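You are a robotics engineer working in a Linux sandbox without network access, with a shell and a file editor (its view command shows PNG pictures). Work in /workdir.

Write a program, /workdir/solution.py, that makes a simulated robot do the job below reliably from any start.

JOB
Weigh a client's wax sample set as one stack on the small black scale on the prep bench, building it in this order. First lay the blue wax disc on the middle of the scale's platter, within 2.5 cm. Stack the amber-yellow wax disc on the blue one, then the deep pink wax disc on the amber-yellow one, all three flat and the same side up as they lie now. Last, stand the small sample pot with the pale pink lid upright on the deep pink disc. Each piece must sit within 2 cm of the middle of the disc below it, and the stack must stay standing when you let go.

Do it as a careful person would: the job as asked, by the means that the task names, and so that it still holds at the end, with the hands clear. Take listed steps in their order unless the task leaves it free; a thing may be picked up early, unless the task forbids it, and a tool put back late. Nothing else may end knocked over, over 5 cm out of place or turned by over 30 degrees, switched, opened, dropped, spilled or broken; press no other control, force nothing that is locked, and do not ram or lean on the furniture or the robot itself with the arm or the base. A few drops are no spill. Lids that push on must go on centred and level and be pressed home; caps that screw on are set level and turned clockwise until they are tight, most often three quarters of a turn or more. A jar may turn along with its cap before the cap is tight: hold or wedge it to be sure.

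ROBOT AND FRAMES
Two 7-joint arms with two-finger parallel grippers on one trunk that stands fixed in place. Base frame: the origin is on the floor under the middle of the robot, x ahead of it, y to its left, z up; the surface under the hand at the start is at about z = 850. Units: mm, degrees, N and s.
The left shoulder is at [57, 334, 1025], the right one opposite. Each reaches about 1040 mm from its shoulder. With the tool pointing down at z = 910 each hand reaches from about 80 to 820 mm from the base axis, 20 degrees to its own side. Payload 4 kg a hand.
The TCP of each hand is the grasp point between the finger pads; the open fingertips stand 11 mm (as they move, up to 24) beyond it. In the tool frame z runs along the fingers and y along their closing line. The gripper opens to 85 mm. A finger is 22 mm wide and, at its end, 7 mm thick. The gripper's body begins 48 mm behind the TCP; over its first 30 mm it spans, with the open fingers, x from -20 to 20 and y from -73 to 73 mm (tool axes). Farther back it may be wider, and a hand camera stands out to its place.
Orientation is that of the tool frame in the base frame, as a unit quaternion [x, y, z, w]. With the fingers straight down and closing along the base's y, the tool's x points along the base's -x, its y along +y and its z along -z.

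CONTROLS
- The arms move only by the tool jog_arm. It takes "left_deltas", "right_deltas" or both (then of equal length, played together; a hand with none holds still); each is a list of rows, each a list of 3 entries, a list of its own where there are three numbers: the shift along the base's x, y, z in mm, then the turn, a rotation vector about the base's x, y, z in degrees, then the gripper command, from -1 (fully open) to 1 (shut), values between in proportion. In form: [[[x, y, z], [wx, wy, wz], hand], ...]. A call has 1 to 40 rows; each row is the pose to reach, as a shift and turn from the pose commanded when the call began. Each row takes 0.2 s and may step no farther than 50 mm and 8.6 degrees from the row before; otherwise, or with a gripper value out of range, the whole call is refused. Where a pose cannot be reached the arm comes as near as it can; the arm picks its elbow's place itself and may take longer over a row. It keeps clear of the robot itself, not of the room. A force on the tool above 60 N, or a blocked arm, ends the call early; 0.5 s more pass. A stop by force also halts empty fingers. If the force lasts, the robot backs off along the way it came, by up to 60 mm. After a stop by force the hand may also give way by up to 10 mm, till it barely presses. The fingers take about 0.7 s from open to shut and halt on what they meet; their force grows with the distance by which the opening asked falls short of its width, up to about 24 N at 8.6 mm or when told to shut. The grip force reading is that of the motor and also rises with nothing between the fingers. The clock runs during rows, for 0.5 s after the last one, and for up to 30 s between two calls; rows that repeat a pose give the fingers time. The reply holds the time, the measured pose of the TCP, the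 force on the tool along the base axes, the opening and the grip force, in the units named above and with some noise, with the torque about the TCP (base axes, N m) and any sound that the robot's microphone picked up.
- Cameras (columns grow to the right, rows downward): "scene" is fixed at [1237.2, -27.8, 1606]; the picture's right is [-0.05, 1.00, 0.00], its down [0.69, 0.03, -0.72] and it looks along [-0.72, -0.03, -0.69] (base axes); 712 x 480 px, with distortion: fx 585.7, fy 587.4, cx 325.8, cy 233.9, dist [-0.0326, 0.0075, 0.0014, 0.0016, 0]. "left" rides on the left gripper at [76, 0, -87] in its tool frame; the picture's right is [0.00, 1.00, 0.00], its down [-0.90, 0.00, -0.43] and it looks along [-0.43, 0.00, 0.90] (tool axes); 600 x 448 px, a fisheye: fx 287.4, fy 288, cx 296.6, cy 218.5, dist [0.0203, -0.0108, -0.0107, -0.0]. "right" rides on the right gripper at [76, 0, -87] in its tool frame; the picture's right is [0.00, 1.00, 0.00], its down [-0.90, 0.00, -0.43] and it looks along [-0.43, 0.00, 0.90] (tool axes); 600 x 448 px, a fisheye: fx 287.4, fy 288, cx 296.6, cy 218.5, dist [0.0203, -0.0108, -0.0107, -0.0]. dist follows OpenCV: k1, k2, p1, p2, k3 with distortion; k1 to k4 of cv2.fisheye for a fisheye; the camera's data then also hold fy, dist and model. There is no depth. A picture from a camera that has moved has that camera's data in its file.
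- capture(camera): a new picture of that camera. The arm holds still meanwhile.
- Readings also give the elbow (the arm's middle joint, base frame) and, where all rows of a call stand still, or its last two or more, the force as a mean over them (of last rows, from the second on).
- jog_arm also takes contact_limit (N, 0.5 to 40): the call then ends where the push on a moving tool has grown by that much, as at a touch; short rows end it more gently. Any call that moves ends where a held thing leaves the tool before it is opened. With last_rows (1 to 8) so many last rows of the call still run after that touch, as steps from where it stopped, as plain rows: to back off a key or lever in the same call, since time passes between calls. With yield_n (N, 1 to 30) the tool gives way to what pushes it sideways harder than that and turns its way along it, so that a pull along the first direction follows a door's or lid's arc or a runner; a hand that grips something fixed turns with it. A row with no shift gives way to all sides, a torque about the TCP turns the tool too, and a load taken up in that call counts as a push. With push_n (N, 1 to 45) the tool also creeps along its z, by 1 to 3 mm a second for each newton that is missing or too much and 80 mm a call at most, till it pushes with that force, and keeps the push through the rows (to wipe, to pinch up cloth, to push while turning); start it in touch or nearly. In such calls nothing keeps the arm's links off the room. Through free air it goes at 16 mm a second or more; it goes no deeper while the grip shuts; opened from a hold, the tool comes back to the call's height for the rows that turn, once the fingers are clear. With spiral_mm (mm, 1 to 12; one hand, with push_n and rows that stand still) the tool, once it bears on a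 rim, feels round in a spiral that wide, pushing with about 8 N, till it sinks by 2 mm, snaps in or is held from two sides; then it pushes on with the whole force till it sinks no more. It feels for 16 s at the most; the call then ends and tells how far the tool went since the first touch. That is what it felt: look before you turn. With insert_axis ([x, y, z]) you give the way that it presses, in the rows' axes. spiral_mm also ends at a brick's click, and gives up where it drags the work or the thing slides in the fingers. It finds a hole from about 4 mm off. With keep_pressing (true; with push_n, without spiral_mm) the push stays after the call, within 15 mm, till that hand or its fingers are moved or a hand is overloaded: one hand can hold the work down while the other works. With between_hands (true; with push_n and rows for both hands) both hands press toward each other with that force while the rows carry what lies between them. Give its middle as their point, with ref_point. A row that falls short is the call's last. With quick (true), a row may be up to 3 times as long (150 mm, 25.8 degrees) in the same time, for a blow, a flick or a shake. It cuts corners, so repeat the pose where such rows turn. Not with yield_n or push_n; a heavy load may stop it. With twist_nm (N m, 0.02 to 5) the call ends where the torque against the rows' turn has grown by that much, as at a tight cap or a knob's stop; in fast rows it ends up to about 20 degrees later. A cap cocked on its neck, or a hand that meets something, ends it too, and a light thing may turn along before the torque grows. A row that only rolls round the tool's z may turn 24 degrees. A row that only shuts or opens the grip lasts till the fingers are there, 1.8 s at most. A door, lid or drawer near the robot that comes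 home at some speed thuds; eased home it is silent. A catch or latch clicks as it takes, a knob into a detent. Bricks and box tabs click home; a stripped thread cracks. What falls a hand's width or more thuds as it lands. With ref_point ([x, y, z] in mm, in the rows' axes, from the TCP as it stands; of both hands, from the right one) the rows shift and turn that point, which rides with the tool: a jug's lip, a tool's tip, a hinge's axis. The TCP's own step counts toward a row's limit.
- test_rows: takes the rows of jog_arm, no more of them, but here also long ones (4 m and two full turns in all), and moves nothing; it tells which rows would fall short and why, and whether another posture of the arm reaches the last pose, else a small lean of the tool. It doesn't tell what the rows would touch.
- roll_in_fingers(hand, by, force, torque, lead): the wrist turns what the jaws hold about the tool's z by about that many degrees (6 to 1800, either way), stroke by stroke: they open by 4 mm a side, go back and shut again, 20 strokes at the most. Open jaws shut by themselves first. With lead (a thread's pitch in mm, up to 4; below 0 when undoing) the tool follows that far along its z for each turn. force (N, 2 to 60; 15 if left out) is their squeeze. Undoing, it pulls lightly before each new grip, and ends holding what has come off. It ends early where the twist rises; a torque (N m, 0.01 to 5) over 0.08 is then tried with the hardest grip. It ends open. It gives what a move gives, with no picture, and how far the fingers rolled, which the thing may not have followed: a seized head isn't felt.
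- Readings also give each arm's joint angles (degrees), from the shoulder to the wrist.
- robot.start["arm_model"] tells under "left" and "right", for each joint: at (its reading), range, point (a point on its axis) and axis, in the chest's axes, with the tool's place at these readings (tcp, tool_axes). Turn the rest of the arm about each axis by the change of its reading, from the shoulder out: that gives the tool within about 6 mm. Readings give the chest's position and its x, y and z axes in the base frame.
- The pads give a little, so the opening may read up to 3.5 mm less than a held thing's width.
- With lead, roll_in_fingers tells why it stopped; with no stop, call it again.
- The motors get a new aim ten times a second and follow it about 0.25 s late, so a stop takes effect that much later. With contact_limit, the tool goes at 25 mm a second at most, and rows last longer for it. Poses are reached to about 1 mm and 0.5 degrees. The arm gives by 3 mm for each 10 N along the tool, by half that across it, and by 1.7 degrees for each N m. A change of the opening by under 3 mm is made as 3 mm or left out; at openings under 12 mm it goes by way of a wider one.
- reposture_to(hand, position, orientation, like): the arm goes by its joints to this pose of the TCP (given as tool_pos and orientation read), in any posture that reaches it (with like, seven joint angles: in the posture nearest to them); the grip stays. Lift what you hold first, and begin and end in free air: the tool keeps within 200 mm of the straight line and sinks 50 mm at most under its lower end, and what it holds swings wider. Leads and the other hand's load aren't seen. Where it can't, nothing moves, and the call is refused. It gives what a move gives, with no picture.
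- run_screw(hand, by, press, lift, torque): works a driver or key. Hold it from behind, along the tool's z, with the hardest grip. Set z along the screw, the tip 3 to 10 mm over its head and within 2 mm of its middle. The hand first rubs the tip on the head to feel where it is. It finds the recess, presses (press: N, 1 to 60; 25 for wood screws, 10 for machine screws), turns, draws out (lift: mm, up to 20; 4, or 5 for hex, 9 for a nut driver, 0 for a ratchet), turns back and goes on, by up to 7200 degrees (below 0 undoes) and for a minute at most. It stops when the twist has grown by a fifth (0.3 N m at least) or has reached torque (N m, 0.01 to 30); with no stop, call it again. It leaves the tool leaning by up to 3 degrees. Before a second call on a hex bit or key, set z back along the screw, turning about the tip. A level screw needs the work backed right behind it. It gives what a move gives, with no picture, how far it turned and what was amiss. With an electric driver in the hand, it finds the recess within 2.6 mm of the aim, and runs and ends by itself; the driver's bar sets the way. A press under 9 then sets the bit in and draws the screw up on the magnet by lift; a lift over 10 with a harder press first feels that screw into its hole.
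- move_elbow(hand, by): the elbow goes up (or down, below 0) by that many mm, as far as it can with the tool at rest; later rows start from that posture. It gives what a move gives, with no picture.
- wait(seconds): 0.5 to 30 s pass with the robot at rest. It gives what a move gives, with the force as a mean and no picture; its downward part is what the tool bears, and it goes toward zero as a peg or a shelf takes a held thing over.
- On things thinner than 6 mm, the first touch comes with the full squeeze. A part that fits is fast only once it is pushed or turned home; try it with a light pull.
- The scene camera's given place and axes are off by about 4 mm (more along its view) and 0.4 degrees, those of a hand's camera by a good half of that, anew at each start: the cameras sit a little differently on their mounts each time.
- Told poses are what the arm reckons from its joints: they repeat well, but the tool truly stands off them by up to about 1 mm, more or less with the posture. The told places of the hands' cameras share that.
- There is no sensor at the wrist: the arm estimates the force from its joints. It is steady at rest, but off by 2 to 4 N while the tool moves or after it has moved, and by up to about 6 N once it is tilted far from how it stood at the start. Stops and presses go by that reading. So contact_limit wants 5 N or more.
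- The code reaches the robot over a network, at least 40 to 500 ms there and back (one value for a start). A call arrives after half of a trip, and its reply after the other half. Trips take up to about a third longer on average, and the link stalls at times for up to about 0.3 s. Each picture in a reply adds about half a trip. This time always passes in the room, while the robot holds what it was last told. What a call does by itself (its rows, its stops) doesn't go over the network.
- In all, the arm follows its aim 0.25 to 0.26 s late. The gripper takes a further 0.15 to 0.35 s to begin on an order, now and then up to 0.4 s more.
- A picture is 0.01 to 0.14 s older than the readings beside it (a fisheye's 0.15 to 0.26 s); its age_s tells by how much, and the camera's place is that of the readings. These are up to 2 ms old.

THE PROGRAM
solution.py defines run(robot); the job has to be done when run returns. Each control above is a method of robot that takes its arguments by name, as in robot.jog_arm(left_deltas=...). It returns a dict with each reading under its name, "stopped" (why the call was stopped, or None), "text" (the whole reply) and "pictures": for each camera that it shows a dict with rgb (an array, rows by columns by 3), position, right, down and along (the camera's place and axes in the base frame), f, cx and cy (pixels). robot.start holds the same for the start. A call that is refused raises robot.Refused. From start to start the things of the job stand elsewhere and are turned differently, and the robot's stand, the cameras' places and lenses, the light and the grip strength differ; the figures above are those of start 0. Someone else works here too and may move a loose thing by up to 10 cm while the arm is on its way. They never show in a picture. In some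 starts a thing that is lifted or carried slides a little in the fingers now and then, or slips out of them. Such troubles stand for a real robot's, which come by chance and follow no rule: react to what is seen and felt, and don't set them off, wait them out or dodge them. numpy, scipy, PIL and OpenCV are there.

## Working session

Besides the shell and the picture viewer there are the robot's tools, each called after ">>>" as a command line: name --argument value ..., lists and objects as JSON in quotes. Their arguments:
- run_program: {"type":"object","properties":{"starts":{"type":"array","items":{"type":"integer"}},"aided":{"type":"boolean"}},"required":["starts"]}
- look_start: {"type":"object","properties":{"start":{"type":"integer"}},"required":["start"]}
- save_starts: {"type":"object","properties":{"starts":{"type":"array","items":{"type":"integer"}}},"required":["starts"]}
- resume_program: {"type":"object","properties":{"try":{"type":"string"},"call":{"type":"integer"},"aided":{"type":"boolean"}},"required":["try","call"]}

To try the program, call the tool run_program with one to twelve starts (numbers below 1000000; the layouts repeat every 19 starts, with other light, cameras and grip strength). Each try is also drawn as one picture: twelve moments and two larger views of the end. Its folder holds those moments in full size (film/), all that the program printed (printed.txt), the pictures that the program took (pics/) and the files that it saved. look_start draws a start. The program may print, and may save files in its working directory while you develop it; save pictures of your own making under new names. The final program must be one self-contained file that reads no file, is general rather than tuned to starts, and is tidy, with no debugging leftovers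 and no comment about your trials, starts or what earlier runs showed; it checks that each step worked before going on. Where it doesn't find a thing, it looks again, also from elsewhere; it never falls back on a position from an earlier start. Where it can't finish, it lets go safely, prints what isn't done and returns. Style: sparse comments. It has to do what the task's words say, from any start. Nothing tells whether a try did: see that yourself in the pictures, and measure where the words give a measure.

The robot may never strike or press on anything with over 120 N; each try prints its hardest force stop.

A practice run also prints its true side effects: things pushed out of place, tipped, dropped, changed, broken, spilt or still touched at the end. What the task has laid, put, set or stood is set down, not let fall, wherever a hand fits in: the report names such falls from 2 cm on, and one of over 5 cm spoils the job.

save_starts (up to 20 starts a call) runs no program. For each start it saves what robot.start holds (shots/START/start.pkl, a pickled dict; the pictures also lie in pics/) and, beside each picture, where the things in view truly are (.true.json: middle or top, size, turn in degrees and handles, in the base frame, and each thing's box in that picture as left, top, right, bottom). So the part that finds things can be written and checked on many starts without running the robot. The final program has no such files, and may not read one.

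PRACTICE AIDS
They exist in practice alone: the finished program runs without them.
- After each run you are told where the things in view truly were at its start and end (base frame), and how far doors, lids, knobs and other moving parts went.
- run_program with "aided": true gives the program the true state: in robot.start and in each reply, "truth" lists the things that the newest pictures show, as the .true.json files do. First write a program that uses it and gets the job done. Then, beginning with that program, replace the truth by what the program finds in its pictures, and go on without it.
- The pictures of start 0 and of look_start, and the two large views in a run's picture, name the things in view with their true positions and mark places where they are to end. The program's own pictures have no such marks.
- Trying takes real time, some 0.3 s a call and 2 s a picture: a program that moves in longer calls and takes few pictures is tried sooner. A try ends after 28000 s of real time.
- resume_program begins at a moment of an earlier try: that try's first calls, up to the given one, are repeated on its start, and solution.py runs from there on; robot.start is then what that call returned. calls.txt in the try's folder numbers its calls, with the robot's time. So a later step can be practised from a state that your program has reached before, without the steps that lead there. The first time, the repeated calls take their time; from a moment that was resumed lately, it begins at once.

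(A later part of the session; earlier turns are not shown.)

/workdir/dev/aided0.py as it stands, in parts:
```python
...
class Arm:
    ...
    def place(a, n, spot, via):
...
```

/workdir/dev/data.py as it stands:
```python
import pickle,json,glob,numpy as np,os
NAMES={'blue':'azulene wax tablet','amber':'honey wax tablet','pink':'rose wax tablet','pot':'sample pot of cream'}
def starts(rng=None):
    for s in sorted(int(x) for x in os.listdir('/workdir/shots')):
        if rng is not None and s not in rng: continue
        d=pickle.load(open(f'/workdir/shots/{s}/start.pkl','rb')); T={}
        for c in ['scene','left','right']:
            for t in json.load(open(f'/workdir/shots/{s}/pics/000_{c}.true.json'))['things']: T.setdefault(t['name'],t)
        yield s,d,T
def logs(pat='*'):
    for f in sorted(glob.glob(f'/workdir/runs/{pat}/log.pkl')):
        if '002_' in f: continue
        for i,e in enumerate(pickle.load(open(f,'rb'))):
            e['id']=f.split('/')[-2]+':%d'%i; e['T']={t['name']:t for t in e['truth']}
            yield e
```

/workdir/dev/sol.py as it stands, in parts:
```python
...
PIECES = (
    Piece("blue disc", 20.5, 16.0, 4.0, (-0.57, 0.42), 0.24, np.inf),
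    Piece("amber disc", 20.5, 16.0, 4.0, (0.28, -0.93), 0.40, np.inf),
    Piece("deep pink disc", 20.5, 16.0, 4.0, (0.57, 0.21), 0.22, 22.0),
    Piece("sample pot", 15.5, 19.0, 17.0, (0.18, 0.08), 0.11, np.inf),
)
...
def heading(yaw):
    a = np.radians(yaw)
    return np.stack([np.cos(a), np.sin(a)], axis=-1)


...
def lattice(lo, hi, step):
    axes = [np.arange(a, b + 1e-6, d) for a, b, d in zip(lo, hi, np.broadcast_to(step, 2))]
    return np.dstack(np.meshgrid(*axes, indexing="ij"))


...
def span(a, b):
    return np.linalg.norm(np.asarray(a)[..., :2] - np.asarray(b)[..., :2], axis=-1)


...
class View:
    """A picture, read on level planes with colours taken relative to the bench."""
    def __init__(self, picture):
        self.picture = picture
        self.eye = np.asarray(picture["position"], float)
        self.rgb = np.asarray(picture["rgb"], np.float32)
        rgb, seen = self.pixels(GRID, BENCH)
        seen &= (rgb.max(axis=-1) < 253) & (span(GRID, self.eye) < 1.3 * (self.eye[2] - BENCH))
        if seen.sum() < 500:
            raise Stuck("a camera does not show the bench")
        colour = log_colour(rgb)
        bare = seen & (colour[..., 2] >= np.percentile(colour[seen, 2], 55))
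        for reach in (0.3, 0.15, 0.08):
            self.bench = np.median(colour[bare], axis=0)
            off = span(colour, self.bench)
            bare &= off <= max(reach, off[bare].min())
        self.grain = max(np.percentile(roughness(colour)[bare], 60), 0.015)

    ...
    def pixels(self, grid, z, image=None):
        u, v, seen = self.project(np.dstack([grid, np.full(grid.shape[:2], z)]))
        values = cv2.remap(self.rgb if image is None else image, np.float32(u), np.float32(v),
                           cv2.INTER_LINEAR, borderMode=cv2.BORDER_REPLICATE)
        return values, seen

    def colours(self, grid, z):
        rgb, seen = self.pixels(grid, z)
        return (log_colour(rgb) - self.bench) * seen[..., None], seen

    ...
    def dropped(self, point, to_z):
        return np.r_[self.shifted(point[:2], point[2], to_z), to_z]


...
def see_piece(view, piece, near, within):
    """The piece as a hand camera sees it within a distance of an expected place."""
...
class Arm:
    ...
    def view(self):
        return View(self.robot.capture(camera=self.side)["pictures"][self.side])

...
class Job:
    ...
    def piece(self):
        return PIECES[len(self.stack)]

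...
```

>>> run_program --starts '[6,1,7,3,4,13]' --aided true

```text
start 6: the program ran to its end; ended at 238 s after 151 calls; force stops 0; side effects: none; picture: runs/017_start6/film.png
truly, at the start (base frame, mm): azulene wax tablet middle [666.0, 191.0, 858.0], turned 128.0 degrees; bench scale pan top [810.0, -270.0, 883.0], turned -90.0 degrees; honey wax tablet middle [458.0, 49.0, 858.0], turned -82.0 degrees; rose wax tablet middle [649.0, 26.0, 858.0], turned -26.0 degrees; sample pot of cream middle [547.0, 89.0, 859.0], turned 106.0 degrees; bench cloth middle [537.0, -198.0, 853.0], its own corners [[647.0, -291.0, 853.0], [632.0, -94.0, 854.0], [434.0, -108.0, 853.0], [449.0, -305.0, 853.0]], 100% lying open; bench scale tare button middle [724.0, -316.0, 875.0], slid to -0.0 (shut 0.0, open 3.0); gel spatula middle [740.0, 30.0, 855.0], turned 94.0 degrees; prep bench end stack top drawer middle [617.0, -139.0, 698.0], slid to 0.0 (shut 0.0, open 343.0); bench scale middle [793.0, -270.0, 861.0], turned -90.0 degrees; bench scale platter middle [812.0, -270.0, 881.0], slid to 0.4 (shut 0.0, open 6.0)
truly, at the end (base frame, mm): azulene wax tablet middle [808.0, -267.0, 890.0], turned 100.0 degrees; bench scale pan top [810.0, -270.0, 882.0], turned -90.0 degrees; honey wax tablet middle [809.0, -266.0, 906.0], turned -117.0 degrees; rose wax tablet middle [811.0, -265.0, 922.0], turned 0.0 degrees; sample pot of cream middle [810.0, -265.0, 940.0], turned 72.0 degrees; bench cloth middle [537.0, -198.0, 853.0], its own corners [[647.0, -291.0, 853.0], [632.0, -94.0, 854.0], [434.0, -108.0, 853.0], [449.0, -305.0, 853.0]], 100% lying open
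truly, parts that move: bench scale tare button slides from 0 (shut) to 3 (open) mm: -0 at the start, -0 to -0 on the way, -0 at the end; prep bench end stack top drawer slides from 0 (shut) to 343 (open) mm: 0 at the start, 0 to 0 on the way, 0 at the end; bench scale platter slides from 0 (shut) to 6 (open) mm: 0.4 at the start, 0.4 to 2 on the way, 0.7 at the end; cordless firming wand power switch turns from -7 (shut) to 7 (open) degrees: -7 at the start, -7 to -7 on the way, -7 at the end; prep bench second-row stack top drawer slides from 0 (shut) to 343 (open) mm: -0 at the start, -0 to -0 on the way, -0 at the end; label printer print button slides from 0 (shut) to 3 (open) mm: -0 at the start, -0 to -0 on the way, -0 at the end; prep bench end stack second drawer slides from 0 (shut) to 343 (open) mm: 0 at the start, 0 to 0 on the way, 0 at the end; prep bench second-row stack second drawer slides from 0 (shut) to 343 (open) mm: 0 at the start, 0 to 0 on the way, 0 at the end
INJECT 0 put_on_stack>carry [-45.  93.  17.]
Trying the blue disc again: it slipped out of the fingers.
Trying the blue disc again: it is not between the fingers.
The blue disc is in place, 1 mm off the middle.
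INJECT 1 put_on_stack>carry [-45.  54.   0.]
Trying the amber disc again: it slipped out of the fingers.
The amber disc is in place, 2 mm off the middle.
INJECT 2 put_on_stack [-34.  38.  12.]
Trying the deep pink disc again: it slipped out of the fingers.
The deep pink disc is in place, 0 mm off the middle.
INJECT 3 put_on_stack>carry [-45.  55. -32.]
Trying the sample pot again: it slipped out of the fingers.
The sample pot is in place, 1 mm off the middle.
The stack is complete.

start 1: the program ran to its end; ended at 216 s after 140 calls; force stops 0; side effects: azulene wax tablet tipped; picture: runs/017_start1/film.png
truly, at the start (base frame, mm): azulene wax tablet middle [728.0, -58.0, 858.0], turned -137.0 degrees; bench scale pan top [810.0, -220.0, 883.0], turned -90.0 degrees; honey wax tablet middle [556.0, 159.0, 858.0], turned 166.0 degrees; rose wax tablet middle [437.0, 228.0, 858.0], turned -169.0 degrees; sample pot of cream middle [571.0, 32.0, 859.0], turned -177.0 degrees; bench cloth middle [537.0, -148.0, 853.0], its own corners [[647.0, -241.0, 853.0], [632.0, -44.0, 854.0], [434.0, -58.0, 853.0], [449.0, -255.0, 853.0]], 100% lying open; gel spatula middle [740.0, 80.0, 855.0], turned 94.0 degrees; open tub of contact gel middle [760.0, 290.0, 875.0], turned -90.0 degrees; bench scale tare button middle [724.0, -266.0, 875.0], slid to -0.0 (shut 0.0, open 3.0); clay brush middle [815.0, 70.0, 856.0], turned 87.0 degrees
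truly, at the end (base frame, mm): azulene wax tablet middle [815.0, -222.0, 890.0], turned 143.0 degrees; bench scale pan top [810.0, -220.0, 882.0], turned -90.0 degrees; honey wax tablet middle [815.0, -220.0, 906.0], turned -160.0 degrees; rose wax tablet middle [815.0, -220.0, 922.0], turned 148.0 degrees; sample pot of cream middle [814.0, -220.0, 940.0], turned 158.0 degrees; bench cloth middle [537.0, -148.0, 853.0], its own corners [[647.0, -241.0, 853.0], [632.0, -44.0, 854.0], [434.0, -58.0, 853.0], [449.0, -255.0, 853.0]], 100% lying open
truly, parts that move: bench scale tare button slides from 0 (shut) to 3 (open) mm: -0 at the start, -0 to -0 on the way, -0 at the end; bench scale platter slides from 0 (shut) to 6 (open) mm: 0.4 at the start, 0.4 to 2.2 on the way, 0.7 at the end; cordless firming wand power switch turns from -7 (shut) to 7 (open) degrees: -7 at the start, -7 to -7 on the way, -7 at the end; prep bench end stack top drawer slides from 0 (shut) to 343 (open) mm: 0 at the start, 0 to 0 on the way, 0 at the end; label printer print button slides from 0 (shut) to 3 (open) mm: -0 at the start, -0 to -0 on the way, -0 at the end; prep bench second-row stack top drawer slides from 0 (shut) to 343 (open) mm: -0 at the start, -0 to -0 on the way, -0 at the end; prep bench second-row stack second drawer slides from 0 (shut) to 343 (open) mm: 0 at the start, 0 to 0 on the way, 0 at the end; prep bench end stack second drawer slides from 0 (shut) to 343 (open) mm: 0 at the start, 0 to 0 on the way, 0 at the end
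INJECT 0 put_on_stack>carry [-45.  74.  16.]
Trying the blue disc again: it slipped out of the fingers.
The blue disc is in place, 2 mm off the middle.
INJECT 1 put_on_stack [-21.  24.  11.]
Trying the amber disc again: it slipped out of the fingers.
The amber disc is in place, 5 mm off the middle.
The deep pink disc is in place, 2 mm off the middle.
INJECT 3 put_on_stack [-36.  41.  12.]
Trying the sample pot again: it slipped out of the fingers.
The sample pot is in place, 1 mm off the middle.
The stack is complete.

start 7: the program ran to its end; ended at 272 s after 157 calls; force stops 0; side effects: rose wax tablet tipped; picture: runs/017_start7/film.png
truly, at the start (base frame, mm): azulene wax tablet middle [493.0, 108.0, 858.0], turned -116.0 degrees; bench scale pan top [810.0, -170.0, 883.0], turned -90.0 degrees; honey wax tablet middle [629.0, 380.0, 858.0], turned -19.0 degrees; rose wax tablet middle [444.0, 290.0, 858.0], turned -131.0 degrees; sample pot of cream middle [662.0, 46.0, 859.0], turned -144.0 degrees; bench cloth middle [537.0, -98.0, 853.0], its own corners [[647.0, -191.0, 853.0], [632.0, 6.0, 854.0], [434.0, -8.0, 853.0], [449.0, -205.0, 853.0]], 100% lying open; bench scale tare button middle [724.0, -216.0, 875.0], slid to -0.0 (shut 0.0, open 3.0); gel spatula middle [740.0, 130.0, 855.0], turned 94.0 degrees; bench scale middle [793.0, -170.0, 861.0], turned -90.0 degrees; bench scale platter middle [812.0, -170.0, 881.0], slid to 0.4 (shut 0.0, open 6.0); prep bench end stack top drawer middle [617.0, -39.0, 698.0], slid to 0.0 (shut 0.0, open 343.0)
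truly, at the end (base frame, mm): azulene wax tablet middle [808.0, -172.0, 890.0], turned -140.0 degrees; honey wax tablet middle [810.0, -172.0, 906.0], turned 8.0 degrees; rose wax tablet middle [814.0, -169.0, 922.0], turned -134.0 degrees; sample pot of cream middle [817.0, -167.0, 940.0], turned -161.0 degrees
truly, parts that move: bench scale tare button slides from 0 (shut) to 3 (open) mm: -0 at the start, -0 to -0 on the way, -0 at the end; bench scale platter slides from 0 (shut) to 6 (open) mm: 0.4 at the start, 0.4 to 3.2 on the way, 0.7 at the end; prep bench end stack top drawer slides from 0 (shut) to 343 (open) mm: 0 at the start, 0 to 0 on the way, 0 at the end; cordless firming wand power switch turns from -7 (shut) to 7 (open) degrees: -7 at the start, -7 to -7 on the way, -7 at the end; label printer print button slides from 0 (shut) to 3 (open) mm: -0 at the start, -0 to -0 on the way, -0 at the end; prep bench second-row stack top drawer slides from 0 (shut) to 343 (open) mm: -0 at the start, -0 to -0 on the way, -0 at the end; prep bench end stack second drawer slides from 0 (shut) to 343 (open) mm: 0 at the start, 0 to 0 on the way, 0 at the end; prep bench second-row stack second drawer slides from 0 (shut) to 343 (open) mm: 0 at the start, 0 to 0 on the way, 0 at the end
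Trying the blue disc again: it has moved.
The blue disc is in place, 2 mm off the middle.
INJECT 1 put_on_stack [-11.  12.  12.]
Trying the amber disc again: it slipped out of the fingers.
The amber disc is in place, 3 mm off the middle.
Trying the deep pink disc again: it slipped out of the fingers.
INJECT 2 put_on_stack [-14.  17.  11.]
Trying the deep pink disc again: it slipped out of the fingers.
The deep pink disc is in place, 6 mm off the middle.
Trying the sample pot again: it slipped out of the fingers.
The sample pot is in place, 2 mm off the middle.
The stack is complete.

start 3: the program ran to its end; ended at 286 s after 145 calls; force stops 0; side effects: none; picture: runs/017_start3/film.png
truly, at the start (base frame, mm): azulene wax tablet middle [521.0, 75.0, 858.0], turned 75.0 degrees; bench scale pan top [810.0, -220.0, 883.0], turned -90.0 degrees; honey wax tablet middle [619.0, 242.0, 858.0], turned 128.0 degrees; rose wax tablet middle [459.0, 137.0, 858.0], turned 170.0 degrees; sample pot of cream middle [607.0, 73.0, 859.0], turned -120.0 degrees; bench cloth middle [537.0, -148.0, 853.0], its own corners [[647.0, -241.0, 853.0], [632.0, -44.0, 854.0], [434.0, -58.0, 853.0], [449.0, -255.0, 853.0]], 100% lying open; bench scale tare button middle [724.0, -266.0, 875.0], slid to -0.0 (shut 0.0, open 3.0); gel spatula middle [740.0, 80.0, 855.0], turned 94.0 degrees; prep bench end stack top drawer middle [617.0, -89.0, 698.0], slid to 0.0 (shut 0.0, open 343.0); bench scale middle [793.0, -220.0, 861.0], turned -90.0 degrees; bench scale platter middle [812.0, -220.0, 881.0], slid to 0.4 (shut 0.0, open 6.0)
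truly, at the end (base frame, mm): azulene wax tablet middle [809.0, -219.0, 890.0], turned 47.0 degrees; bench scale pan top [810.0, -220.0, 882.0], turned -90.0 degrees; honey wax tablet middle [811.0, -218.0, 906.0], turned 105.0 degrees; rose wax tablet middle [813.0, -217.0, 922.0], turned 69.0 degrees; sample pot of cream middle [814.0, -215.0, 940.0], turned 168.0 degrees; bench cloth middle [537.0, -148.0, 853.0], its own corners [[647.0, -241.0, 853.0], [632.0, -44.0, 854.0], [434.0, -58.0, 853.0], [449.0, -255.0, 853.0]], 100% lying open
truly, parts that move: bench scale tare button slides from 0 (shut) to 3 (open) mm: -0 at the start, -0 to -0 on the way, -0 at the end; prep bench end stack top drawer slides from 0 (shut) to 343 (open) mm: 0 at the start, 0 to 0 on the way, 0 at the end; bench scale platter slides from 0 (shut) to 6 (open) mm: 0.4 at the start, 0.4 to 2.1 on the way, 0.7 at the end; cordless firming wand power switch turns from -7 (shut) to 7 (open) degrees: -7 at the start, -7 to -7 on the way, -7 at the end; prep bench second-row stack top drawer slides from 0 (shut) to 343 (open) mm: -0 at the start, -0 to -0 on the way, -0 at the end; prep bench end stack second drawer slides from 0 (shut) to 343 (open) mm: 0 at the start, 0 to 0 on the way, 0 at the end; label printer print button slides from 0 (shut) to 3 (open) mm: -0 at the start, -0 to -0 on the way, -0 at the end
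The blue disc is in place, 2 mm off the middle.
Trying the amber disc again: it has moved.
The amber disc is in place, 3 mm off the middle.
INJECT 2 put_on_stack>carry [-44.  91. -17.]
Trying the deep pink disc again: it slipped out of the fingers.
Trying the deep pink disc again: it slipped out of the fingers.
The deep pink disc is in place, 2 mm off the middle.
INJECT 3 put_on_stack [-13.  15.  11.]
Trying the sample pot again: it slipped out of the fingers.
The sample pot is in place, 2 mm off the middle.
The stack is complete.

start 4: the program ran to its end; ended at 319 s after 170 calls; force stops 0; side effects: honey wax tablet tipped; sample pot tipped; picture: runs/017_start4/film.png
truly, at the start (base frame, mm): azulene wax tablet middle [615.0, 83.0, 858.0], turned -157.0 degrees; bench scale pan top [810.0, -220.0, 883.0], turned -90.0 degrees; honey wax tablet middle [454.0, 241.0, 858.0], turned 23.0 degrees; rose wax tablet middle [585.0, 305.0, 858.0], turned 61.0 degrees; sample pot of cream middle [686.0, 128.0, 859.0], turned 50.0 degrees; bench cloth middle [537.0, -148.0, 853.0], its own corners [[647.0, -241.0, 853.0], [632.0, -44.0, 854.0], [434.0, -58.0, 853.0], [449.0, -255.0, 853.0]], 100% lying open; bench scale tare button middle [724.0, -266.0, 875.0], slid to -0.0 (shut 0.0, open 3.0); gel spatula middle [740.0, 80.0, 855.0], turned 94.0 degrees; prep bench end stack top drawer middle [617.0, -89.0, 698.0], slid to 0.0 (shut 0.0, open 343.0); open tub of contact gel middle [760.0, 290.0, 875.0], turned -90.0 degrees; bench scale middle [793.0, -220.0, 861.0], turned -90.0 degrees; bench scale platter middle [812.0, -220.0, 881.0], slid to 0.4 (shut 0.0, open 6.0); clay brush middle [815.0, 70.0, 856.0], turned 87.0 degrees
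truly, at the end (base frame, mm): azulene wax tablet middle [809.0, -219.0, 890.0], turned 178.0 degrees; bench scale pan top [810.0, -220.0, 882.0], turned -90.0 degrees; honey wax tablet middle [811.0, -218.0, 906.0], turned 18.0 degrees; rose wax tablet middle [814.0, -217.0, 922.0], turned 70.0 degrees; sample pot of cream middle [761.0, -130.0, 859.0], turned 27.0 degrees; bench cloth middle [537.0, -148.0, 853.0], its own corners [[647.0, -241.0, 853.0], [632.0, -44.0, 854.0], [434.0, -58.0, 853.0], [449.0, -255.0, 853.0]], 100% lying open
truly, parts that move: bench scale tare button slides from 0 (shut) to 3 (open) mm: -0 at the start, -0 to -0 on the way, -0 at the end; prep bench end stack top drawer slides from 0 (shut) to 343 (open) mm: 0 at the start, 0 to 0 on the way, 0 at the end; bench scale platter slides from 0 (shut) to 6 (open) mm: 0.4 at the start, 0.4 to 1.9 on the way, 0.7 at the end; cordless firming wand power switch turns from -7 (shut) to 7 (open) degrees: -7 at the start, -7 to -7 on the way, -7 at the end; prep bench second-row stack top drawer slides from 0 (shut) to 343 (open) mm: -0 at the start, -0 to -0 on the way, -0 at the end; label printer print button slides from 0 (shut) to 3 (open) mm: -0 at the start, -0 to -0 on the way, -0 at the end; prep bench second-row stack second drawer slides from 0 (shut) to 343 (open) mm: 0 at the start, 0 to 0 on the way, 0 at the end; tint shaker start button slides from 0 (shut) to 3 (open) mm: -0 at the start, -0 to -0 on the way, -0 at the end
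The blue disc is in place, 2 mm off the middle.
INJECT 1 put_on_stack>carry [-45.  64.   1.]
Trying the amber disc again: it slipped out of the fingers.
The amber disc is in place, 4 mm off the middle.
The deep pink disc is in place, 1 mm off the middle.
INJECT 3 put_on_stack>carry [-44.  79. -32.]
Trying the sample pot again: it slipped out of the fingers.
Stopping: the sample pot is not to be seen.
Not stacked: sample pot.

start 13: the program ran to its end; ended at 312 s after 169 calls; force stops 0; side effects: sample pot tipped; sample pot was dropped, not set down; picture: runs/017_start13/film.png
truly, at the start (base frame, mm): azulene wax tablet middle [589.0, 55.0, 858.0], turned -19.0 degrees; bench scale pan top [810.0, -220.0, 883.0], turned -90.0 degrees; honey wax tablet middle [552.0, 340.0, 858.0], turned 83.0 degrees; rose wax tablet middle [663.0, 45.0, 858.0], turned 45.0 degrees; sample pot of cream middle [509.0, 154.0, 859.0], turned -178.0 degrees; bench cloth middle [537.0, -148.0, 853.0], its own corners [[647.0, -241.0, 853.0], [632.0, -44.0, 854.0], [434.0, -58.0, 853.0], [449.0, -255.0, 853.0]], 100% lying open; bench scale tare button middle [724.0, -266.0, 875.0], slid to -0.0 (shut 0.0, open 3.0); gel spatula middle [740.0, 80.0, 855.0], turned 94.0 degrees; bench scale middle [793.0, -220.0, 861.0], turned -90.0 degrees; bench scale platter middle [812.0, -220.0, 881.0], slid to 0.4 (shut 0.0, open 6.0); prep bench end stack top drawer middle [617.0, -89.0, 698.0], slid to 0.0 (shut 0.0, open 343.0)
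truly, at the end (base frame, mm): azulene wax tablet middle [811.0, -223.0, 890.0], turned -43.0 degrees; bench scale pan top [810.0, -220.0, 882.0], turned -90.0 degrees; honey wax tablet middle [812.0, -225.0, 906.0], turned 43.0 degrees; rose wax tablet middle [810.0, -223.0, 922.0], turned 92.0 degrees; sample pot of cream middle [754.0, 227.0, 865.0], turned 57.0 degrees; bench cloth middle [537.0, -148.0, 853.0], its own corners [[647.0, -241.0, 853.0], [632.0, -44.0, 854.0], [434.0, -58.0, 853.0], [449.0, -255.0, 853.0]], 100% lying open
truly, parts that move: bench scale tare button slides from 0 (shut) to 3 (open) mm: -0 at the start, -0 to -0 on the way, -0 at the end; bench scale platter slides from 0 (shut) to 6 (open) mm: 0.4 at the start, 0.4 to 1.7 on the way, 0.7 at the end; prep bench end stack top drawer slides from 0 (shut) to 343 (open) mm: 0 at the start, 0 to 0 on the way, 0 at the end; cordless firming wand power switch turns from -7 (shut) to 7 (open) degrees: -7 at the start, -7 to -7 on the way, -7 at the end; label printer print button slides from 0 (shut) to 3 (open) mm: -0 at the start, -0 to -0 on the way, -0 at the end; prep bench second-row stack top drawer slides from 0 (shut) to 343 (open) mm: -0 at the start, -0 to -0 on the way, -0 at the end; prep bench second-row stack second drawer slides from 0 (shut) to 343 (open) mm: 0 at the start, 0 to 0 on the way, 0 at the end; prep bench end stack second drawer slides from 0 (shut) to 343 (open) mm: 0 at the start, 0 to 0 on the way, 0 at the end
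The blue disc is in place, 1 mm off the middle.
The amber disc is in place, 1 mm off the middle.
INJECT 2 put_on_stack [-24.  28.  12.]
Trying the deep pink disc again: it slipped out of the fingers.
The deep pink disc is in place, 1 mm off the middle.
INJECT 3 put_on_stack [-21.  24.  12.]
Trying the sample pot again: it slipped out of the fingers.
Stopping: the sample pot is not to be seen.
Not stacked: sample pot.
```

```bash
cd /workdir/runs && for d in 017_*; do echo == $d; grep -E -B2 -A1 "left the tool" $d/trace.txt | grep -v PIC | sed -E 's/\[[-0-9, ]+\] *(stopped|$)/\1/' | cut -c1-170; done; grep -E "^[0-9.]+ r .*(squeeze|carry |put_on_stack )" 017_start3/trace.txt | cut -c1-110 | tail -32
```

```text
== 017_start1
== 017_start13
== 017_start3
159.6 r pick>squeeze>set_jaws 2 [768.8, -129.5, 876.4] 39.6 18.4 [-0.1, -0.8, 0.4] 
161.5 r put_on_stack>carry 13 [767.7, -124.7, 921.2] 36.3 0.1 [-2.3, -2.1, -0.7] stopped in row 5 (right hand): the held thing left the tool; the commanded pose is now th
163.0 r put_on_stack>carry>confirm>squeeze>set_jaws 2 [767.7, -124.8, 921.2] 32.3 0.1 [-2.2, -2.3, -0.9] 
== 017_start4
== 017_start6
== 017_start7
143.1 r pick>squeeze>set_jaws 2 [440.0, 288.2, 877.3] 39.3 16.2 [-0.2, -1.7, 3.8] 
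145.5 r put_on_stack>carry 29 [457.4, 164.6, 912.8] 34.3 0.1 [-0.9, 0.1, 0.7] stopped in row 9 (right hand): the held thing left the tool; the commanded pose is now the 
147.0 r put_on_stack>carry>confirm>squeeze>set_jaws 2 [457.5, 164.4, 912.6] 28.3 0.0 [-1.0, 0.4, 0.8] 
--
235.8 r pick>squeeze>set_jaws 2 [657.7, 45.5, 877.0] 30.7 33.7 [0.0, -0.1, 0.7] 
237.6 r put_on_stack>carry 10 [702.9, 2.7, 910.3] 14.8 0.1 [-0.9, -0.5, 1.2] stopped in row 6 (right hand): the held thing left the tool; the commanded pose is now the 
239.2 r let_go>release>set_jaws 2 [702.8, 2.5, 910.6] 44.7 0.0 [-0.4, -1.0, -0.2] 
36.9 r pick>squeeze>set_jaws 2 [517.3, 71.5, 877.1] 39.6 43.7 [-3.3, -1.2, -0.1] [34, 35, -10, 102, 21, 15, -1
41.4 r put_on_stack>carry 17 [760.9, -91.0, 903.8] 39.6 44.2 [-3.0, -0.6, 1.2] [13, 47, -12, 70, 14, 34, -9]  
44.8 r put_on_stack>carry 6 [760.3, -169.0, 925.2] 39.6 43.5 [-1.9, -1.0, 1.1] [7, 43, -11, 74, 13, 34, -8]  
47.8 r put_on_stack 6 [804.3, -219.2, 919.7] 39.6 44.1 [-1.5, -0.5, 0.0] [1, 48, -14, 66, 11, 37, -1]  
89.1 r pick>squeeze>set_jaws 2 [638.9, 170.2, 877.4] 39.3 43.6 [-1.6, -1.8, -0.4] [30, 54, -24, 65, 30, 36, -1
93.5 r put_on_stack>carry 17 [761.2, -89.1, 905.0] 39.3 43.8 [-2.4, -1.1, -0.3] [8, 49, -21, 69, 26, 36, -16] 
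96.4 r put_on_stack>carry 6 [761.2, -167.8, 926.8] 39.3 44.5 [-1.2, -0.3, -0.4] [3, 44, -20, 74, 24, 35, -17] 
99.2 r put_on_stack 6 [805.4, -218.5, 935.9] 39.3 43.7 [-2.1, 1.0, 0.4] [-3, 49, -23, 63, 22, 41, -8]  
128.3 r pick>squeeze>set_jaws 2 [455.0, 133.6, 876.6] 39.6 19.8 [-1.4, -2.5, 0.2] [33, 37, -25, 101, 47, 20, -
133.8 r put_on_stack>carry 22 [763.2, -87.0, 904.0] 39.6 19.7 [-1.8, -0.9, 0.0] [5, 50, -29, 69, 37, 38, -23] 
136.9 r put_on_stack>carry 4 [763.2, -125.0, 925.5] 39.6 19.5 [-1.1, -1.3, -0.4] [1, 48, -30, 70, 35, 40, -22]
138.6 r put_on_stack>carry 2 [763.2, -125.1, 925.7] 47.5 0.1 [-1.1, -1.5, -0.4] [1, 48, -30, 70, 35, 40, -22] 
140.5 r put_on_stack>carry 2 [763.2, -125.1, 925.7] 35.6 0.2 [-1.0, -1.4, -0.3] [1, 48, -30, 70, 35, 40, -22] 
142.1 r put_on_stack>carry>confirm>squeeze>set_jaws 2 [763.2, -125.1, 925.7] 31.7 0.1 [-1.1, -1.4, -0.4] [1, 4
159.6 r pick>squeeze>set_jaws 2 [768.8, -129.5, 876.4] 39.6 18.4 [-0.1, -0.8, 0.4] [-10, 71, -59, 41, 30, 69, 
161.5 r put_on_stack>carry 13 [767.7, -124.7, 921.2] 36.3 0.1 [-2.3, -2.1, -0.7] [-11, 67, -60, 44, 30, 67, 50
163.0 r put_on_stack>carry>confirm>squeeze>set_jaws 2 [767.7, -124.8, 921.2] 32.3 0.1 [-2.2, -2.3, -0.9] [-11,
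183.4 r pick>squeeze>set_jaws 2 [768.6, -129.9, 877.2] 38.9 14.4 [-1.1, -1.0, 1.3] [-11, 72, -61, 42, 31, 68, 
187.1 r put_on_stack>carry 13 [762.5, -86.9, 904.7] 37.6 9.2 [-1.8, -1.0, 0.4] [5, 50, -28, 69, 35, 37, -22]  
189.8 r put_on_stack>carry 6 [759.2, -167.2, 926.4] 37.6 8.4 [-1.8, -0.2, -1.3] [-1, 46, -27, 74, 32, 37, -21]
192.7 r put_on_stack 7 [804.4, -218.2, 952.7] 37.6 9.1 [-1.2, -1.3, -0.6] [-7, 50, -32, 62, 30, 46, -12]  
222.1 r pick>squeeze>set_jaws 2 [601.9, 69.4, 877.9] 30.7 43.6 [-1.8, -1.2, 0.2] [18, 45, -31, 87, 47, 28, -36
225.9 r put_on_stack>carry 14 [763.5, -87.1, 905.2] 30.7 43.5 [-1.1, 0.2, -1.1] [3, 51, -33, 68, 40, 39, -25] 
228.6 r put_on_stack>carry 6 [762.9, -167.0, 927.0] 30.7 43.9 [-1.7, -0.4, 0.4] [-3, 47, -32, 73, 38, 39, -25]
231.5 r put_on_stack 7 [792.7, -201.2, 967.4] 30.7 43.5 [-3.0, 0.1, -0.1] [-7, 48, -36, 63, 36, 48, -16]  
233.2 r put_on_stack 2 [792.6, -201.0, 967.9] 38.9 0.0 [-3.0, 0.0, 0.5] [-7, 48, -36, 63, 36, 48, -16]  
235.0 r put_on_stack 2 [792.6, -201.0, 967.9] 14.9 0.1 [-2.9, 0.0, 0.4] [-7, 48, -36, 63, 36, 48, -16]  
260.1 r pick>squeeze>set_jaws 2 [705.1, -124.8, 878.7] 30.7 43.2 [-1.7, -0.3, -0.1] [-19, 68, -67, 62, 36, 61,
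263.8 r put_on_stack>carry 14 [764.6, -88.1, 907.0] 30.4 43.2 [-1.6, -0.4, -0.9] [3, 51, -33, 68, 40, 40, -24]
266.5 r put_on_stack>carry 6 [762.2, -166.0, 925.6] 30.4 43.8 [-1.1, 1.1, -0.8] [-3, 47, -32, 73, 38, 38, -24]
270.7 r put_on_stack 8 [807.6, -216.2, 969.2] 30.4 43.4 [-0.9, -0.1, 0.0] [-8, 50, -36, 60, 35, 48, -14]  
```

```bash
cd /workdir/dev && cat > t9.py <<'EOF'
import numpy as np, collections, sys
from sol import *
import data
N=list(data.NAMES.values())
R=collections.defaultdict(list)
for e in data.logs('01[457]*'):
    if e['cam']=='scene': continue
    tag=e['tag'].split('>')[-1]
    if tag not in('look','pick'): continue
    v=None
    for p,n in zip(PIECES,N):
        if n not in e['T']: continue
        t=e['T'][n]; c=np.array(t['centre'],float)
        tcp=e['tcp']
        if span(c,tcp)>(95 if tag=='look' else 14) or (tag=='look' and span(c,tcp)<30): continue
        v=v or View(e['pic'])
        foot=c-[0,0,p.height/2]
        got=see_piece(v,p,foot,9)
        kind=tag if tag=='look' else ('pre' if tcp[2]-foot[2]>42 else 'low')
        if t['tilt']>5: print(e['id'],kind,p.name,c,'tilt',t['tilt'],None if got is None else (got-foot).round(1))
        elif got is not None: R[kind,p.name].append((got-foot)[2])
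for k in sorted(R): a=np.array(R[k]); print(k,len(a),a.mean().round(1),a.std().round(1),np.sort(a)[[0,1,-3,-2,-1]].round(1))
EOF
python3 t9.py
```

```text
(no output)
```

```bash
cd /workdir/dev && cat > t9.py <<'EOF'
import numpy as np, collections, sys
from sol import *
import data
N=list(data.NAMES.values())
R=collections.defaultdict(list)
for e in data.logs(sys.argv[1]):
    if e['cam']=='scene': continue
    tag=e['tag'].split('>')[-1]
    if tag not in('look','pick'): continue
    v=None
    pic=e['pic']; eye=np.array(pic['position'])
    Z=np.array(pic['along'])*0.9-np.array(pic['down'])*0.43; X=-0.43*np.array(pic['along'])-0.9*np.array(pic['down'])
    tcp=eye-76*X+87*Z
    for p,n in zip(PIECES,N):
        if n not in e['T']: continue
        t=e['T'][n]; c=np.array(t['centre'],float)
        if span(c,tcp)>(95 if tag=='look' else 14) or (tag=='look' and span(c,tcp)<30): continue
        v=v or View(e['pic'])
        foot=c-[0,0,p.height/2]
        got=see_piece(v,p,foot,9)
        kind=tag if tag=='look' else ('pre' if tcp[2]-foot[2]>42 else 'low')
        if t['tilt']>5: print(e['id'],kind,p.name,c,'tilt',t['tilt'],None if got is None else (got-foot).round(1))
        elif got is not None: R[kind,p.name].append((got-foot)[2])
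        else: print('MISS',e['id'],kind,p.name,c)
for k in sorted(R): a=np.array(R[k]); print(k,len(a),a.mean().round(1),a.std().round(1),np.sort(a)[[0,1,-3,-2,-1]].round(1))
EOF
python3 t9.py '01[457]*'
```

```text
MISS 014_start12:19 look blue disc [ 858. -171.  890.]
MISS 014_start12:26 look blue disc [ 858. -171.  890.]
MISS 014_start12:26 look amber disc [ 857. -172.  906.]
MISS 014_start12:33 look blue disc [ 858. -171.  890.]
MISS 014_start12:33 look amber disc [ 858. -171.  906.]
MISS 014_start12:33 look deep pink disc [ 859. -170.  922.]
MISS 014_start16:19 look blue disc [ 809. -172.  890.]
MISS 014_start16:26 look blue disc [ 808. -172.  890.]
MISS 014_start16:26 look amber disc [ 811. -171.  906.]
MISS 014_start16:33 look blue disc [ 808. -172.  890.]
MISS 014_start16:33 look amber disc [ 811. -171.  906.]
MISS 014_start16:33 look deep pink disc [ 814. -171.  922.]
MISS 014_start9:15 look blue disc [ 808. -270.  890.]
MISS 014_start9:22 look blue disc [ 808. -270.  890.]
MISS 014_start9:22 look amber disc [ 810. -271.  906.]
MISS 014_start9:29 look blue disc [ 808. -270.  890.]
MISS 014_start9:29 look amber disc [ 810. -271.  906.]
MISS 014_start9:29 look deep pink disc [ 811. -272.  922.]
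MISS 015_start1:18 look blue disc [ 808. -220.  890.]
MISS 015_start1:25 look blue disc [ 808. -220.  890.]
MISS 015_start1:25 look amber disc [ 807. -218.  906.]
MISS 015_start1:32 look blue disc [ 808. -220.  890.]
MISS 015_start1:32 look amber disc [ 807. -218.  906.]
MISS 015_start1:32 look deep pink disc [ 807. -219.  922.]
MISS 015_start10:15 look blue disc [ 808. -269.  890.]
MISS 015_start10:22 look blue disc [ 808. -269.  890.]
MISS 015_start10:22 look amber disc [ 809. -268.  906.]
MISS 015_start10:29 look blue disc [ 808. -269.  890.]
MISS 015_start10:29 look amber disc [ 809. -268.  906.]
MISS 015_start10:29 look deep pink disc [ 810. -267.  922.]
MISS 015_start11:22 look blue disc [ 810. -217.  890.]
MISS 015_start11:33 look blue disc [ 810. -217.  890.]
MISS 015_start11:33 look amber disc [ 811. -218.  906.]
MISS 015_start11:40 look blue disc [ 810. -217.  890.]
MISS 015_start11:40 look amber disc [ 811. -217.  906.]
MISS 015_start11:40 look deep pink disc [ 813. -217.  922.]
MISS 015_start13:15 look blue disc [ 807. -221.  890.]
MISS 015_start13:22 look blue disc [ 807. -221.  890.]
MISS 015_start13:22 look amber disc [ 808. -221.  906.]
MISS 015_start13:29 look blue disc [ 807. -221.  890.]
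MISS 015_start13:29 look amber disc [ 808. -221.  906.]
MISS 015_start13:29 look deep pink disc [ 808. -221.  922.]
MISS 015_start14:15 look blue disc [ 808. -168.  890.]
MISS 015_start14:22 look blue disc [ 808. -168.  890.]
MISS 015_start14:22 look amber disc [ 812. -167.  906.]
MISS 015_start14:29 look blue disc [ 808. -168.  890.]
MISS 015_start14:29 look amber disc [ 812. -167.  906.]
MISS 015_start14:29 look deep pink disc [ 815. -166.  922.]
MISS 015_start15:18 look blue disc [ 809. -171.  890.]
MISS 015_start15:25 look blue disc [ 808. -171.  890.]
MISS 015_start15:25 look amber disc [ 809. -171.  906.]
MISS 015_start15:32 look blue disc [ 808. -171.  890.]
MISS 015_start15:32 look amber disc [ 809. -171.  906.]
MISS 015_start17:18 look blue disc [ 809. -219.  890.]
MISS 015_start17:25 look blue disc [ 809. -219.  890.]
MISS 015_start17:25 look amber disc [ 811. -219.  906.]
MISS 015_start17:32 look blue disc [ 809. -219.  890.]
MISS 015_start17:32 look amber disc [ 811. -219.  906.]
MISS 015_start17:32 look deep pink disc [ 813. -219.  922.]
MISS 015_start3:19 look blue disc [ 808. -219.  890.]
MISS 015_start3:26 look blue disc [ 808. -219.  890.]
MISS 015_start3:26 look amber disc [ 810. -218.  906.]
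MISS 015_start3:33 look blue disc [ 808. -219.  890.]
MISS 015_start3:33 look amber disc [ 810. -218.  906.]
MISS 015_start3:33 look deep pink disc [ 812. -216.  922.]
MISS 015_start4:15 look blue disc [ 809. -220.  890.]
MISS 015_start4:22 look blue disc [ 809. -220.  890.]
MISS 015_start4:22 look amber disc [ 811. -219.  906.]
MISS 015_start4:29 look blue disc [ 809. -220.  890.]
MISS 015_start4:29 look amber disc [ 811. -219.  906.]
MISS 015_start4:29 look deep pink disc [ 813. -218.  922.]
MISS 015_start6:15 look blue disc [ 809. -269.  890.]
MISS 015_start6:22 look blue disc [ 808. -269.  890.]
MISS 015_start6:22 look amber disc [ 809. -268.  906.]
MISS 015_start6:29 look blue disc [ 808. -268.  890.]
MISS 015_start6:29 look amber disc [ 809. -268.  906.]
MISS 015_start6:29 look deep pink disc [ 809. -268.  922.]
MISS 015_start7:15 look blue disc [ 809. -171.  890.]
MISS 015_start7:22 look blue disc [ 809. -171.  890.]
MISS 015_start7:22 look amber disc [ 812. -170.  906.]
MISS 015_start7:29 look blue disc [ 809. -171.  890.]
MISS 015_start7:29 look amber disc [ 812. -170.  906.]
MISS 015_start7:29 look deep pink disc [ 815. -169.  922.]
MISS 015_start8:15 look blue disc [ 809. -170.  890.]
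MISS 015_start8:26 look blue disc [ 809. -170.  890.]
MISS 015_start8:26 look amber disc [ 809. -170.  906.]
MISS 015_start8:33 look blue disc [ 809. -170.  890.]
MISS 015_start8:33 look amber disc [ 809. -170.  906.]
MISS 015_start8:33 look deep pink disc [ 808. -170.  922.]
017_start1:7 look blue disc [ 763. -102.  858.] tilt 180 [2.  1.7 4.9]
017_start1:8 look blue disc [ 763. -102.  858.] tilt 180 [ 1.3  0.4 10.8]
017_start1:9 pre blue disc [ 763. -102.  858.] tilt 180 [ 2.   1.2 10.7]
017_start1:10 low blue disc [ 763. -102.  858.] tilt 180 [ 2.  -0.2  8.4]
017_start1:13 look blue disc [ 810. -221.  891.] tilt 180 None
017_start1:15 look blue disc [ 810. -221.  891.] tilt 180 None
017_start1:22 look blue disc [ 811. -221.  890.] tilt 180 None
017_start1:22 look amber disc [ 786. -191.  898.] tilt 26 [ 1.9 -0.5 -0.2]
017_start1:23 pre amber disc [ 786. -191.  898.] tilt 26 [ 2.7  0.7 -0.7]
017_start1:24 low amber disc [ 786. -191.  898.] tilt 26 [ 2.3 -0.9 -2.1]
017_start1:26 look blue disc [ 815. -222.  890.] tilt 180 None
017_start1:33 look blue disc [ 815. -222.  890.] tilt 180 None
MISS 017_start1:33 look amber disc [ 815. -220.  906.]
017_start1:44 look blue disc [ 815. -222.  890.] tilt 180 None
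MISS 017_start1:44 look amber disc [ 815. -220.  906.]
MISS 017_start1:44 look deep pink disc [ 815. -220.  922.]
MISS 017_start13:15 look blue disc [ 810. -223.  890.]
MISS 017_start13:22 look blue disc [ 811. -223.  890.]
MISS 017_start13:26 look blue disc [ 811. -223.  890.]
MISS 017_start13:26 look amber disc [ 812. -225.  906.]
MISS 017_start13:33 look blue disc [ 811. -223.  890.]
MISS 017_start13:33 look amber disc [ 812. -225.  906.]
MISS 017_start13:34 look amber disc [ 812. -225.  906.]
017_start13:38 look sample pot [754. 227. 865.] tilt 88 None
017_start13:55 look sample pot [754. 227. 865.] tilt 88 None
017_start13:58 look sample pot [754. 227. 865.] tilt 88 None
017_start13:59 look sample pot [754. 227. 865.] tilt 88 None
MISS 017_start3:18 look blue disc [ 809. -219.  890.]
MISS 017_start3:32 look blue disc [ 809. -219.  890.]
MISS 017_start3:32 look amber disc [ 811. -218.  906.]
MISS 017_start3:39 look blue disc [ 809. -219.  890.]
MISS 017_start3:39 look amber disc [ 811. -218.  906.]
MISS 017_start3:40 look blue disc [ 809. -219.  890.]
MISS 017_start3:40 look amber disc [ 811. -218.  906.]
MISS 017_start3:41 look blue disc [ 809. -219.  890.]
MISS 017_start3:41 look amber disc [ 811. -218.  906.]
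MISS 017_start3:47 look blue disc [ 809. -219.  890.]
MISS 017_start3:47 look amber disc [ 811. -218.  906.]
MISS 017_start3:47 look deep pink disc [ 813. -217.  922.]
017_start4:15 look amber disc [ 767. -100.  858.] tilt 180 [-1.4  0.4 11.1]
017_start4:16 pre amber disc [ 767. -100.  858.] tilt 180 [-0.8  0.5 11.9]
017_start4:17 low amber disc [ 767. -100.  858.] tilt 180 [-2.1  0.9 12.3]
MISS 017_start4:20 look blue disc [ 809. -219.  890.]
017_start4:20 look amber disc [ 811. -218.  906.] tilt 180 [-1.2  0.9 14.1]
MISS 017_start4:27 look blue disc [ 809. -219.  890.]
017_start4:27 look amber disc [ 811. -218.  906.] tilt 180 None
017_start4:33 look sample pot [ 761. -130.  859.] tilt 180 None
MISS 017_start4:34 look blue disc [ 809. -219.  890.]
017_start4:34 look amber disc [ 811. -218.  906.] tilt 180 None
017_start4:35 look sample pot [ 761. -130.  859.] tilt 180 None
017_start4:57 look sample pot [ 761. -130.  859.] tilt 180 None
MISS 017_start6:26 look blue disc [ 808. -267.  890.]
MISS 017_start6:37 look blue disc [ 808. -267.  890.]
MISS 017_start6:37 look amber disc [ 809. -266.  906.]
MISS 017_start6:47 look blue disc [ 808. -267.  890.]
MISS 017_start6:47 look amber disc [ 809. -266.  906.]
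MISS 017_start6:47 look deep pink disc [ 811. -265.  922.]
017_start7:18 look amber disc [ 789. -143.  897.] tilt 24 [2.6 1.  4.8]
017_start7:19 pre amber disc [ 789. -143.  897.] tilt 24 [ 1.7 -1.1  8.3]
017_start7:20 low amber disc [ 789. -143.  897.] tilt 24 [ 0.8 -1.   8. ]
MISS 017_start7:22 look blue disc [ 808. -172.  890.]
MISS 017_start7:33 look blue disc [ 809. -172.  890.]
017_start7:33 look deep pink disc [ 769. -109.  890.] tilt 180 [ 1.1  1.6 18.2]
017_start7:34 look deep pink disc [ 769. -109.  890.] tilt 180 [ 0.2  3.2 19.8]
017_start7:35 pre deep pink disc [ 769. -109.  890.] tilt 180 [ 0.6  2.7 18.7]
017_start7:36 low deep pink disc [ 769. -109.  888.] tilt 180 [ 0.6  1.7 15.6]
MISS 017_start7:38 look blue disc [ 808. -172.  890.]
MISS 017_start7:38 look amber disc [ 810. -172.  906.]
017_start7:38 look deep pink disc [ 814. -169.  922.] tilt 180 [ 0.9  2.4 16.6]
MISS 017_start7:49 look blue disc [ 808. -172.  890.]
MISS 017_start7:49 look amber disc [ 810. -172.  906.]
017_start7:49 look deep pink disc [ 814. -169.  922.] tilt 180 None
('look', 'amber disc') 54 1.0 5.4 [-9.8 -9.3 10.9 12.5 13.8]
('look', 'blue disc') 51 1.9 2.8 [-4.6 -3.7  6.6  7.2  9.1]
('look', 'deep pink disc') 61 5.5 4.7 [-6.7 -5.1 13.7 13.9 18.1]
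('look', 'sample pot') 51 1.3 4.0 [-5.8 -5.6  6.6  9.6 11.2]
('low', 'amber disc') 25 2.3 3.1 [-2.1 -1.9  7.5  7.5  8.6]
('low', 'blue disc') 23 2.0 3.1 [-3.8 -3.7  6.1  7.1  8.1]
('low', 'deep pink disc') 28 2.8 3.5 [-5.6 -2.8  8.1  9.1  9.7]
('low', 'sample pot') 25 0.0 3.0 [-5.1 -5.   4.2  4.3  5.4]
('pre', 'amber disc') 25 2.3 3.0 [-2.1 -1.4  7.   7.8  8. ]
('pre', 'blue disc') 23 1.4 3.2 [-5.1 -3.6  5.5  6.3  7.2]
('pre', 'deep pink disc') 28 2.6 3.6 [-5.7 -4.4  7.8  8.8  9.6]
('pre', 'sample pot') 25 0.9 2.7 [-4.  -3.6  4.2  5.2  5.4]
```

```bash
cd /workdir/dev && cat > t10.py <<'EOF'
import numpy as np, collections, sys
from sol import *
import data
N=list(data.NAMES.values())
R=collections.defaultdict(list); tiles=[]
for e in data.logs('01[4-7]*'):
    if e['cam']=='scene' or not e['tag'].endswith('pick'): continue
    pic=e['pic']; eye=np.array(pic['position'])
    Z=np.array(pic['along'])*0.9-np.array(pic['down'])*0.43; X=-0.43*np.array(pic['along'])-0.9*np.array(pic['down'])
    tcp=eye-76*X+87*Z
    for p,n in zip(PIECES,N):
        if n not in e['T']: continue
        t=e['T'][n]; c=np.array(t['centre'],float)
        foot=c-[0,0,p.height/2]
        if span(c,tcp)>14 or tcp[2]-foot[2]<42: continue
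        v=View(pic); got=see_piece(v,p,foot,9)
        if got is None: continue
        R[e['id'].split(':')[0],p.name[:5],e['cam'][0]].append((round(float((got-foot)[2]),1),t['tilt']))
        if e['id'].split(':')[0] in('017_start1','017_start4','017_start7') and p.radius>20:
            im,_=v.pixels(lattice(c[:2]-30,c[:2]+30,0.3),foot[2]+10)
            im=np.ascontiguousarray(np.uint8(im)); cv2.putText(im,str(t['tilt']),(3,15),0,0.5,(255,255,255),1); tiles.append(im)
for k in sorted(R):
    if len(R[k])>1: print(*k,*[f'{a}'+(f'(t{b})' if b>3 else '') for a,b in R[k]])
tiles+= [tiles[0]*0]*(-len(tiles)%6)
cv2.imwrite('o.png',np.vstack([np.hstack(tiles[i:i+6]) for i in range(0,len(tiles),6)])[...,::-1])
EOF
python3 t10.py
```

```text
014_start12 amber r 1.6 0.7
014_start16 amber r 7.0 7.0
015_start11 amber r 2.7 4.0
015_start11 deep  r 3.5 3.8
015_start3 blue  r 3.1 3.4
015_start8 deep  r 1.6 0.9
016_start11 blue  r 2.8 4.0 3.1 2.9 2.8 3.0 -2.0 2.9 1.5 3.6 1.6 3.5 2.3 3.3 0.5 2.6 3.4 2.1 1.1 3.0 1.9 3.6 1.4 1.6 2.6 -0.4
016_start16 blue  r 6.8 1.7 4.9 6.5 6.0(t8) 6.2 2.2 6.4 3.4 5.8 6.5 10.1 7.0 6.5 9.1 6.1 6.2 1.7 3.8 6.7 6.9 7.8 6.5 6.4 0.8 6.7 7.3
017_start1 amber r -2.1 -0.7(t26)
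017_start1 blue  r -1.3 10.7(t180)
017_start1 sampl r -0.9 -1.8
017_start13 deep  r -3.1 -5.7
017_start3 deep  r 4.8 3.8 3.1
017_start3 sampl r 3.7 2.9
017_start4 amber r 1.2 11.9(t180)
017_start6 amber r 1.1 3.1
017_start6 blue  r 0.1 2.5
017_start6 deep  r 2.7 3.0
017_start6 sampl r -0.5 -2.0
017_start7 amber r 6.5 8.3(t24)
017_start7 deep  r 7.6 7.8 18.7(t180)
017_start7 sampl r 4.2 5.4
```

View /workdir/dev/o.png

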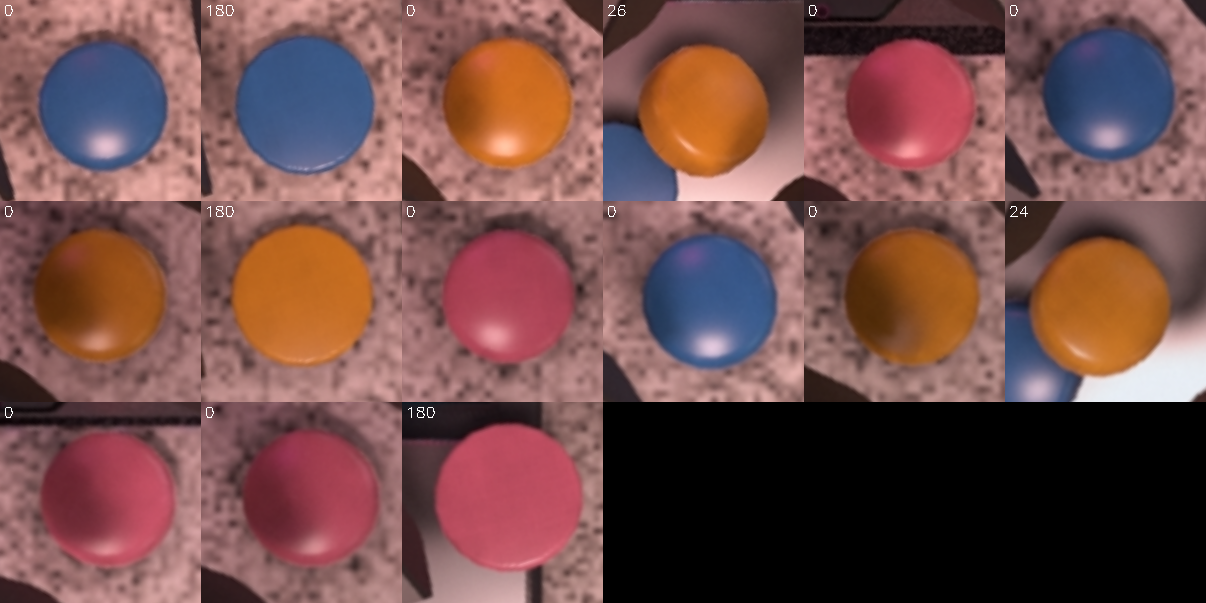

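```bash
cd /workdir/dev && cat > t11.py <<'EOF'
import numpy as np, collections, sys
from sol import *
import data
N=list(data.NAMES.values())
def shading(view, piece, place):
    colour,_ = view.colours(place[:2]+0.7*piece.radius*np.array([[0.6],[1.0]])[:,None]*heading(np.arange(0,360,15)), place[2]+piece.height-2)
    light = ndimage.uniform_filter1d(colour[...,2],3,axis=1,mode='wrap')
    return light.std()
R=collections.defaultdict(list)
for e in data.logs('0[01]*'):
    if e['cam']=='scene' or not e['tag'].endswith('look'): continue
    pic=e['pic']; eye=np.array(pic['position'])
    Z=np.array(pic['along'])*0.9-np.array(pic['down'])*0.43; X=-0.43*np.array(pic['along'])-0.9*np.array(pic['down'])
    tcp=eye-76*X+87*Z; v=None
    for p,n in zip(PIECES[:3],N):
        if n not in e['T']: continue
        t=e['T'][n]; c=np.array(t['centre'],float)
        foot=c-[0,0,p.height/2]
        if not 30<span(c,tcp)<110: continue
        v=v or View(pic); got=see_piece(v,p,foot,9)
        if got is None: continue
        got=v.dropped(got,foot[2])
        R[p.name,t['tilt']>90].append((round(float(shading(v,p,got)),3),e['id']))
for k in sorted(R): a=sorted(R[k]); print(k,len(a),a[:5],a[len(a)//2][0],a[-1][0])
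EOF
python3 t11.py
```

```text
('amber disc', False) 78 [(0.071, '017_start1:22'), (0.08, '008_start12:6'), (0.08, '017_start7:18'), (0.151, '015_start4:10'), (0.152, '017_start4:10')] 0.175 0.339
('amber disc', True) 3 [(0.131, '017_start4:14'), (0.19, '017_start4:15'), (0.197, '017_start4:20')] 0.19 0.197
('blue disc', False) 138 [(0.108, '015_start15:5'), (0.134, '016_start11:7'), (0.159, '008_start16:6'), (0.162, '008_start16:10'), (0.166, '008_start16:14')] 0.201 0.232
('blue disc', True) 2 [(0.168, '017_start1:7'), (0.218, '017_start1:8')] 0.218 0.218
('deep pink disc', False) 102 [(0.034, '016_start11:8'), (0.039, '007_start0:3'), (0.042, '015_start3:3'), (0.044, '008_start12:13'), (0.044, '015_start8:3')] 0.113 0.267
('deep pink disc', True) 3 [(0.061, '017_start7:33'), (0.147, '017_start7:34'), (0.153, '017_start7:38')] 0.147 0.153
```

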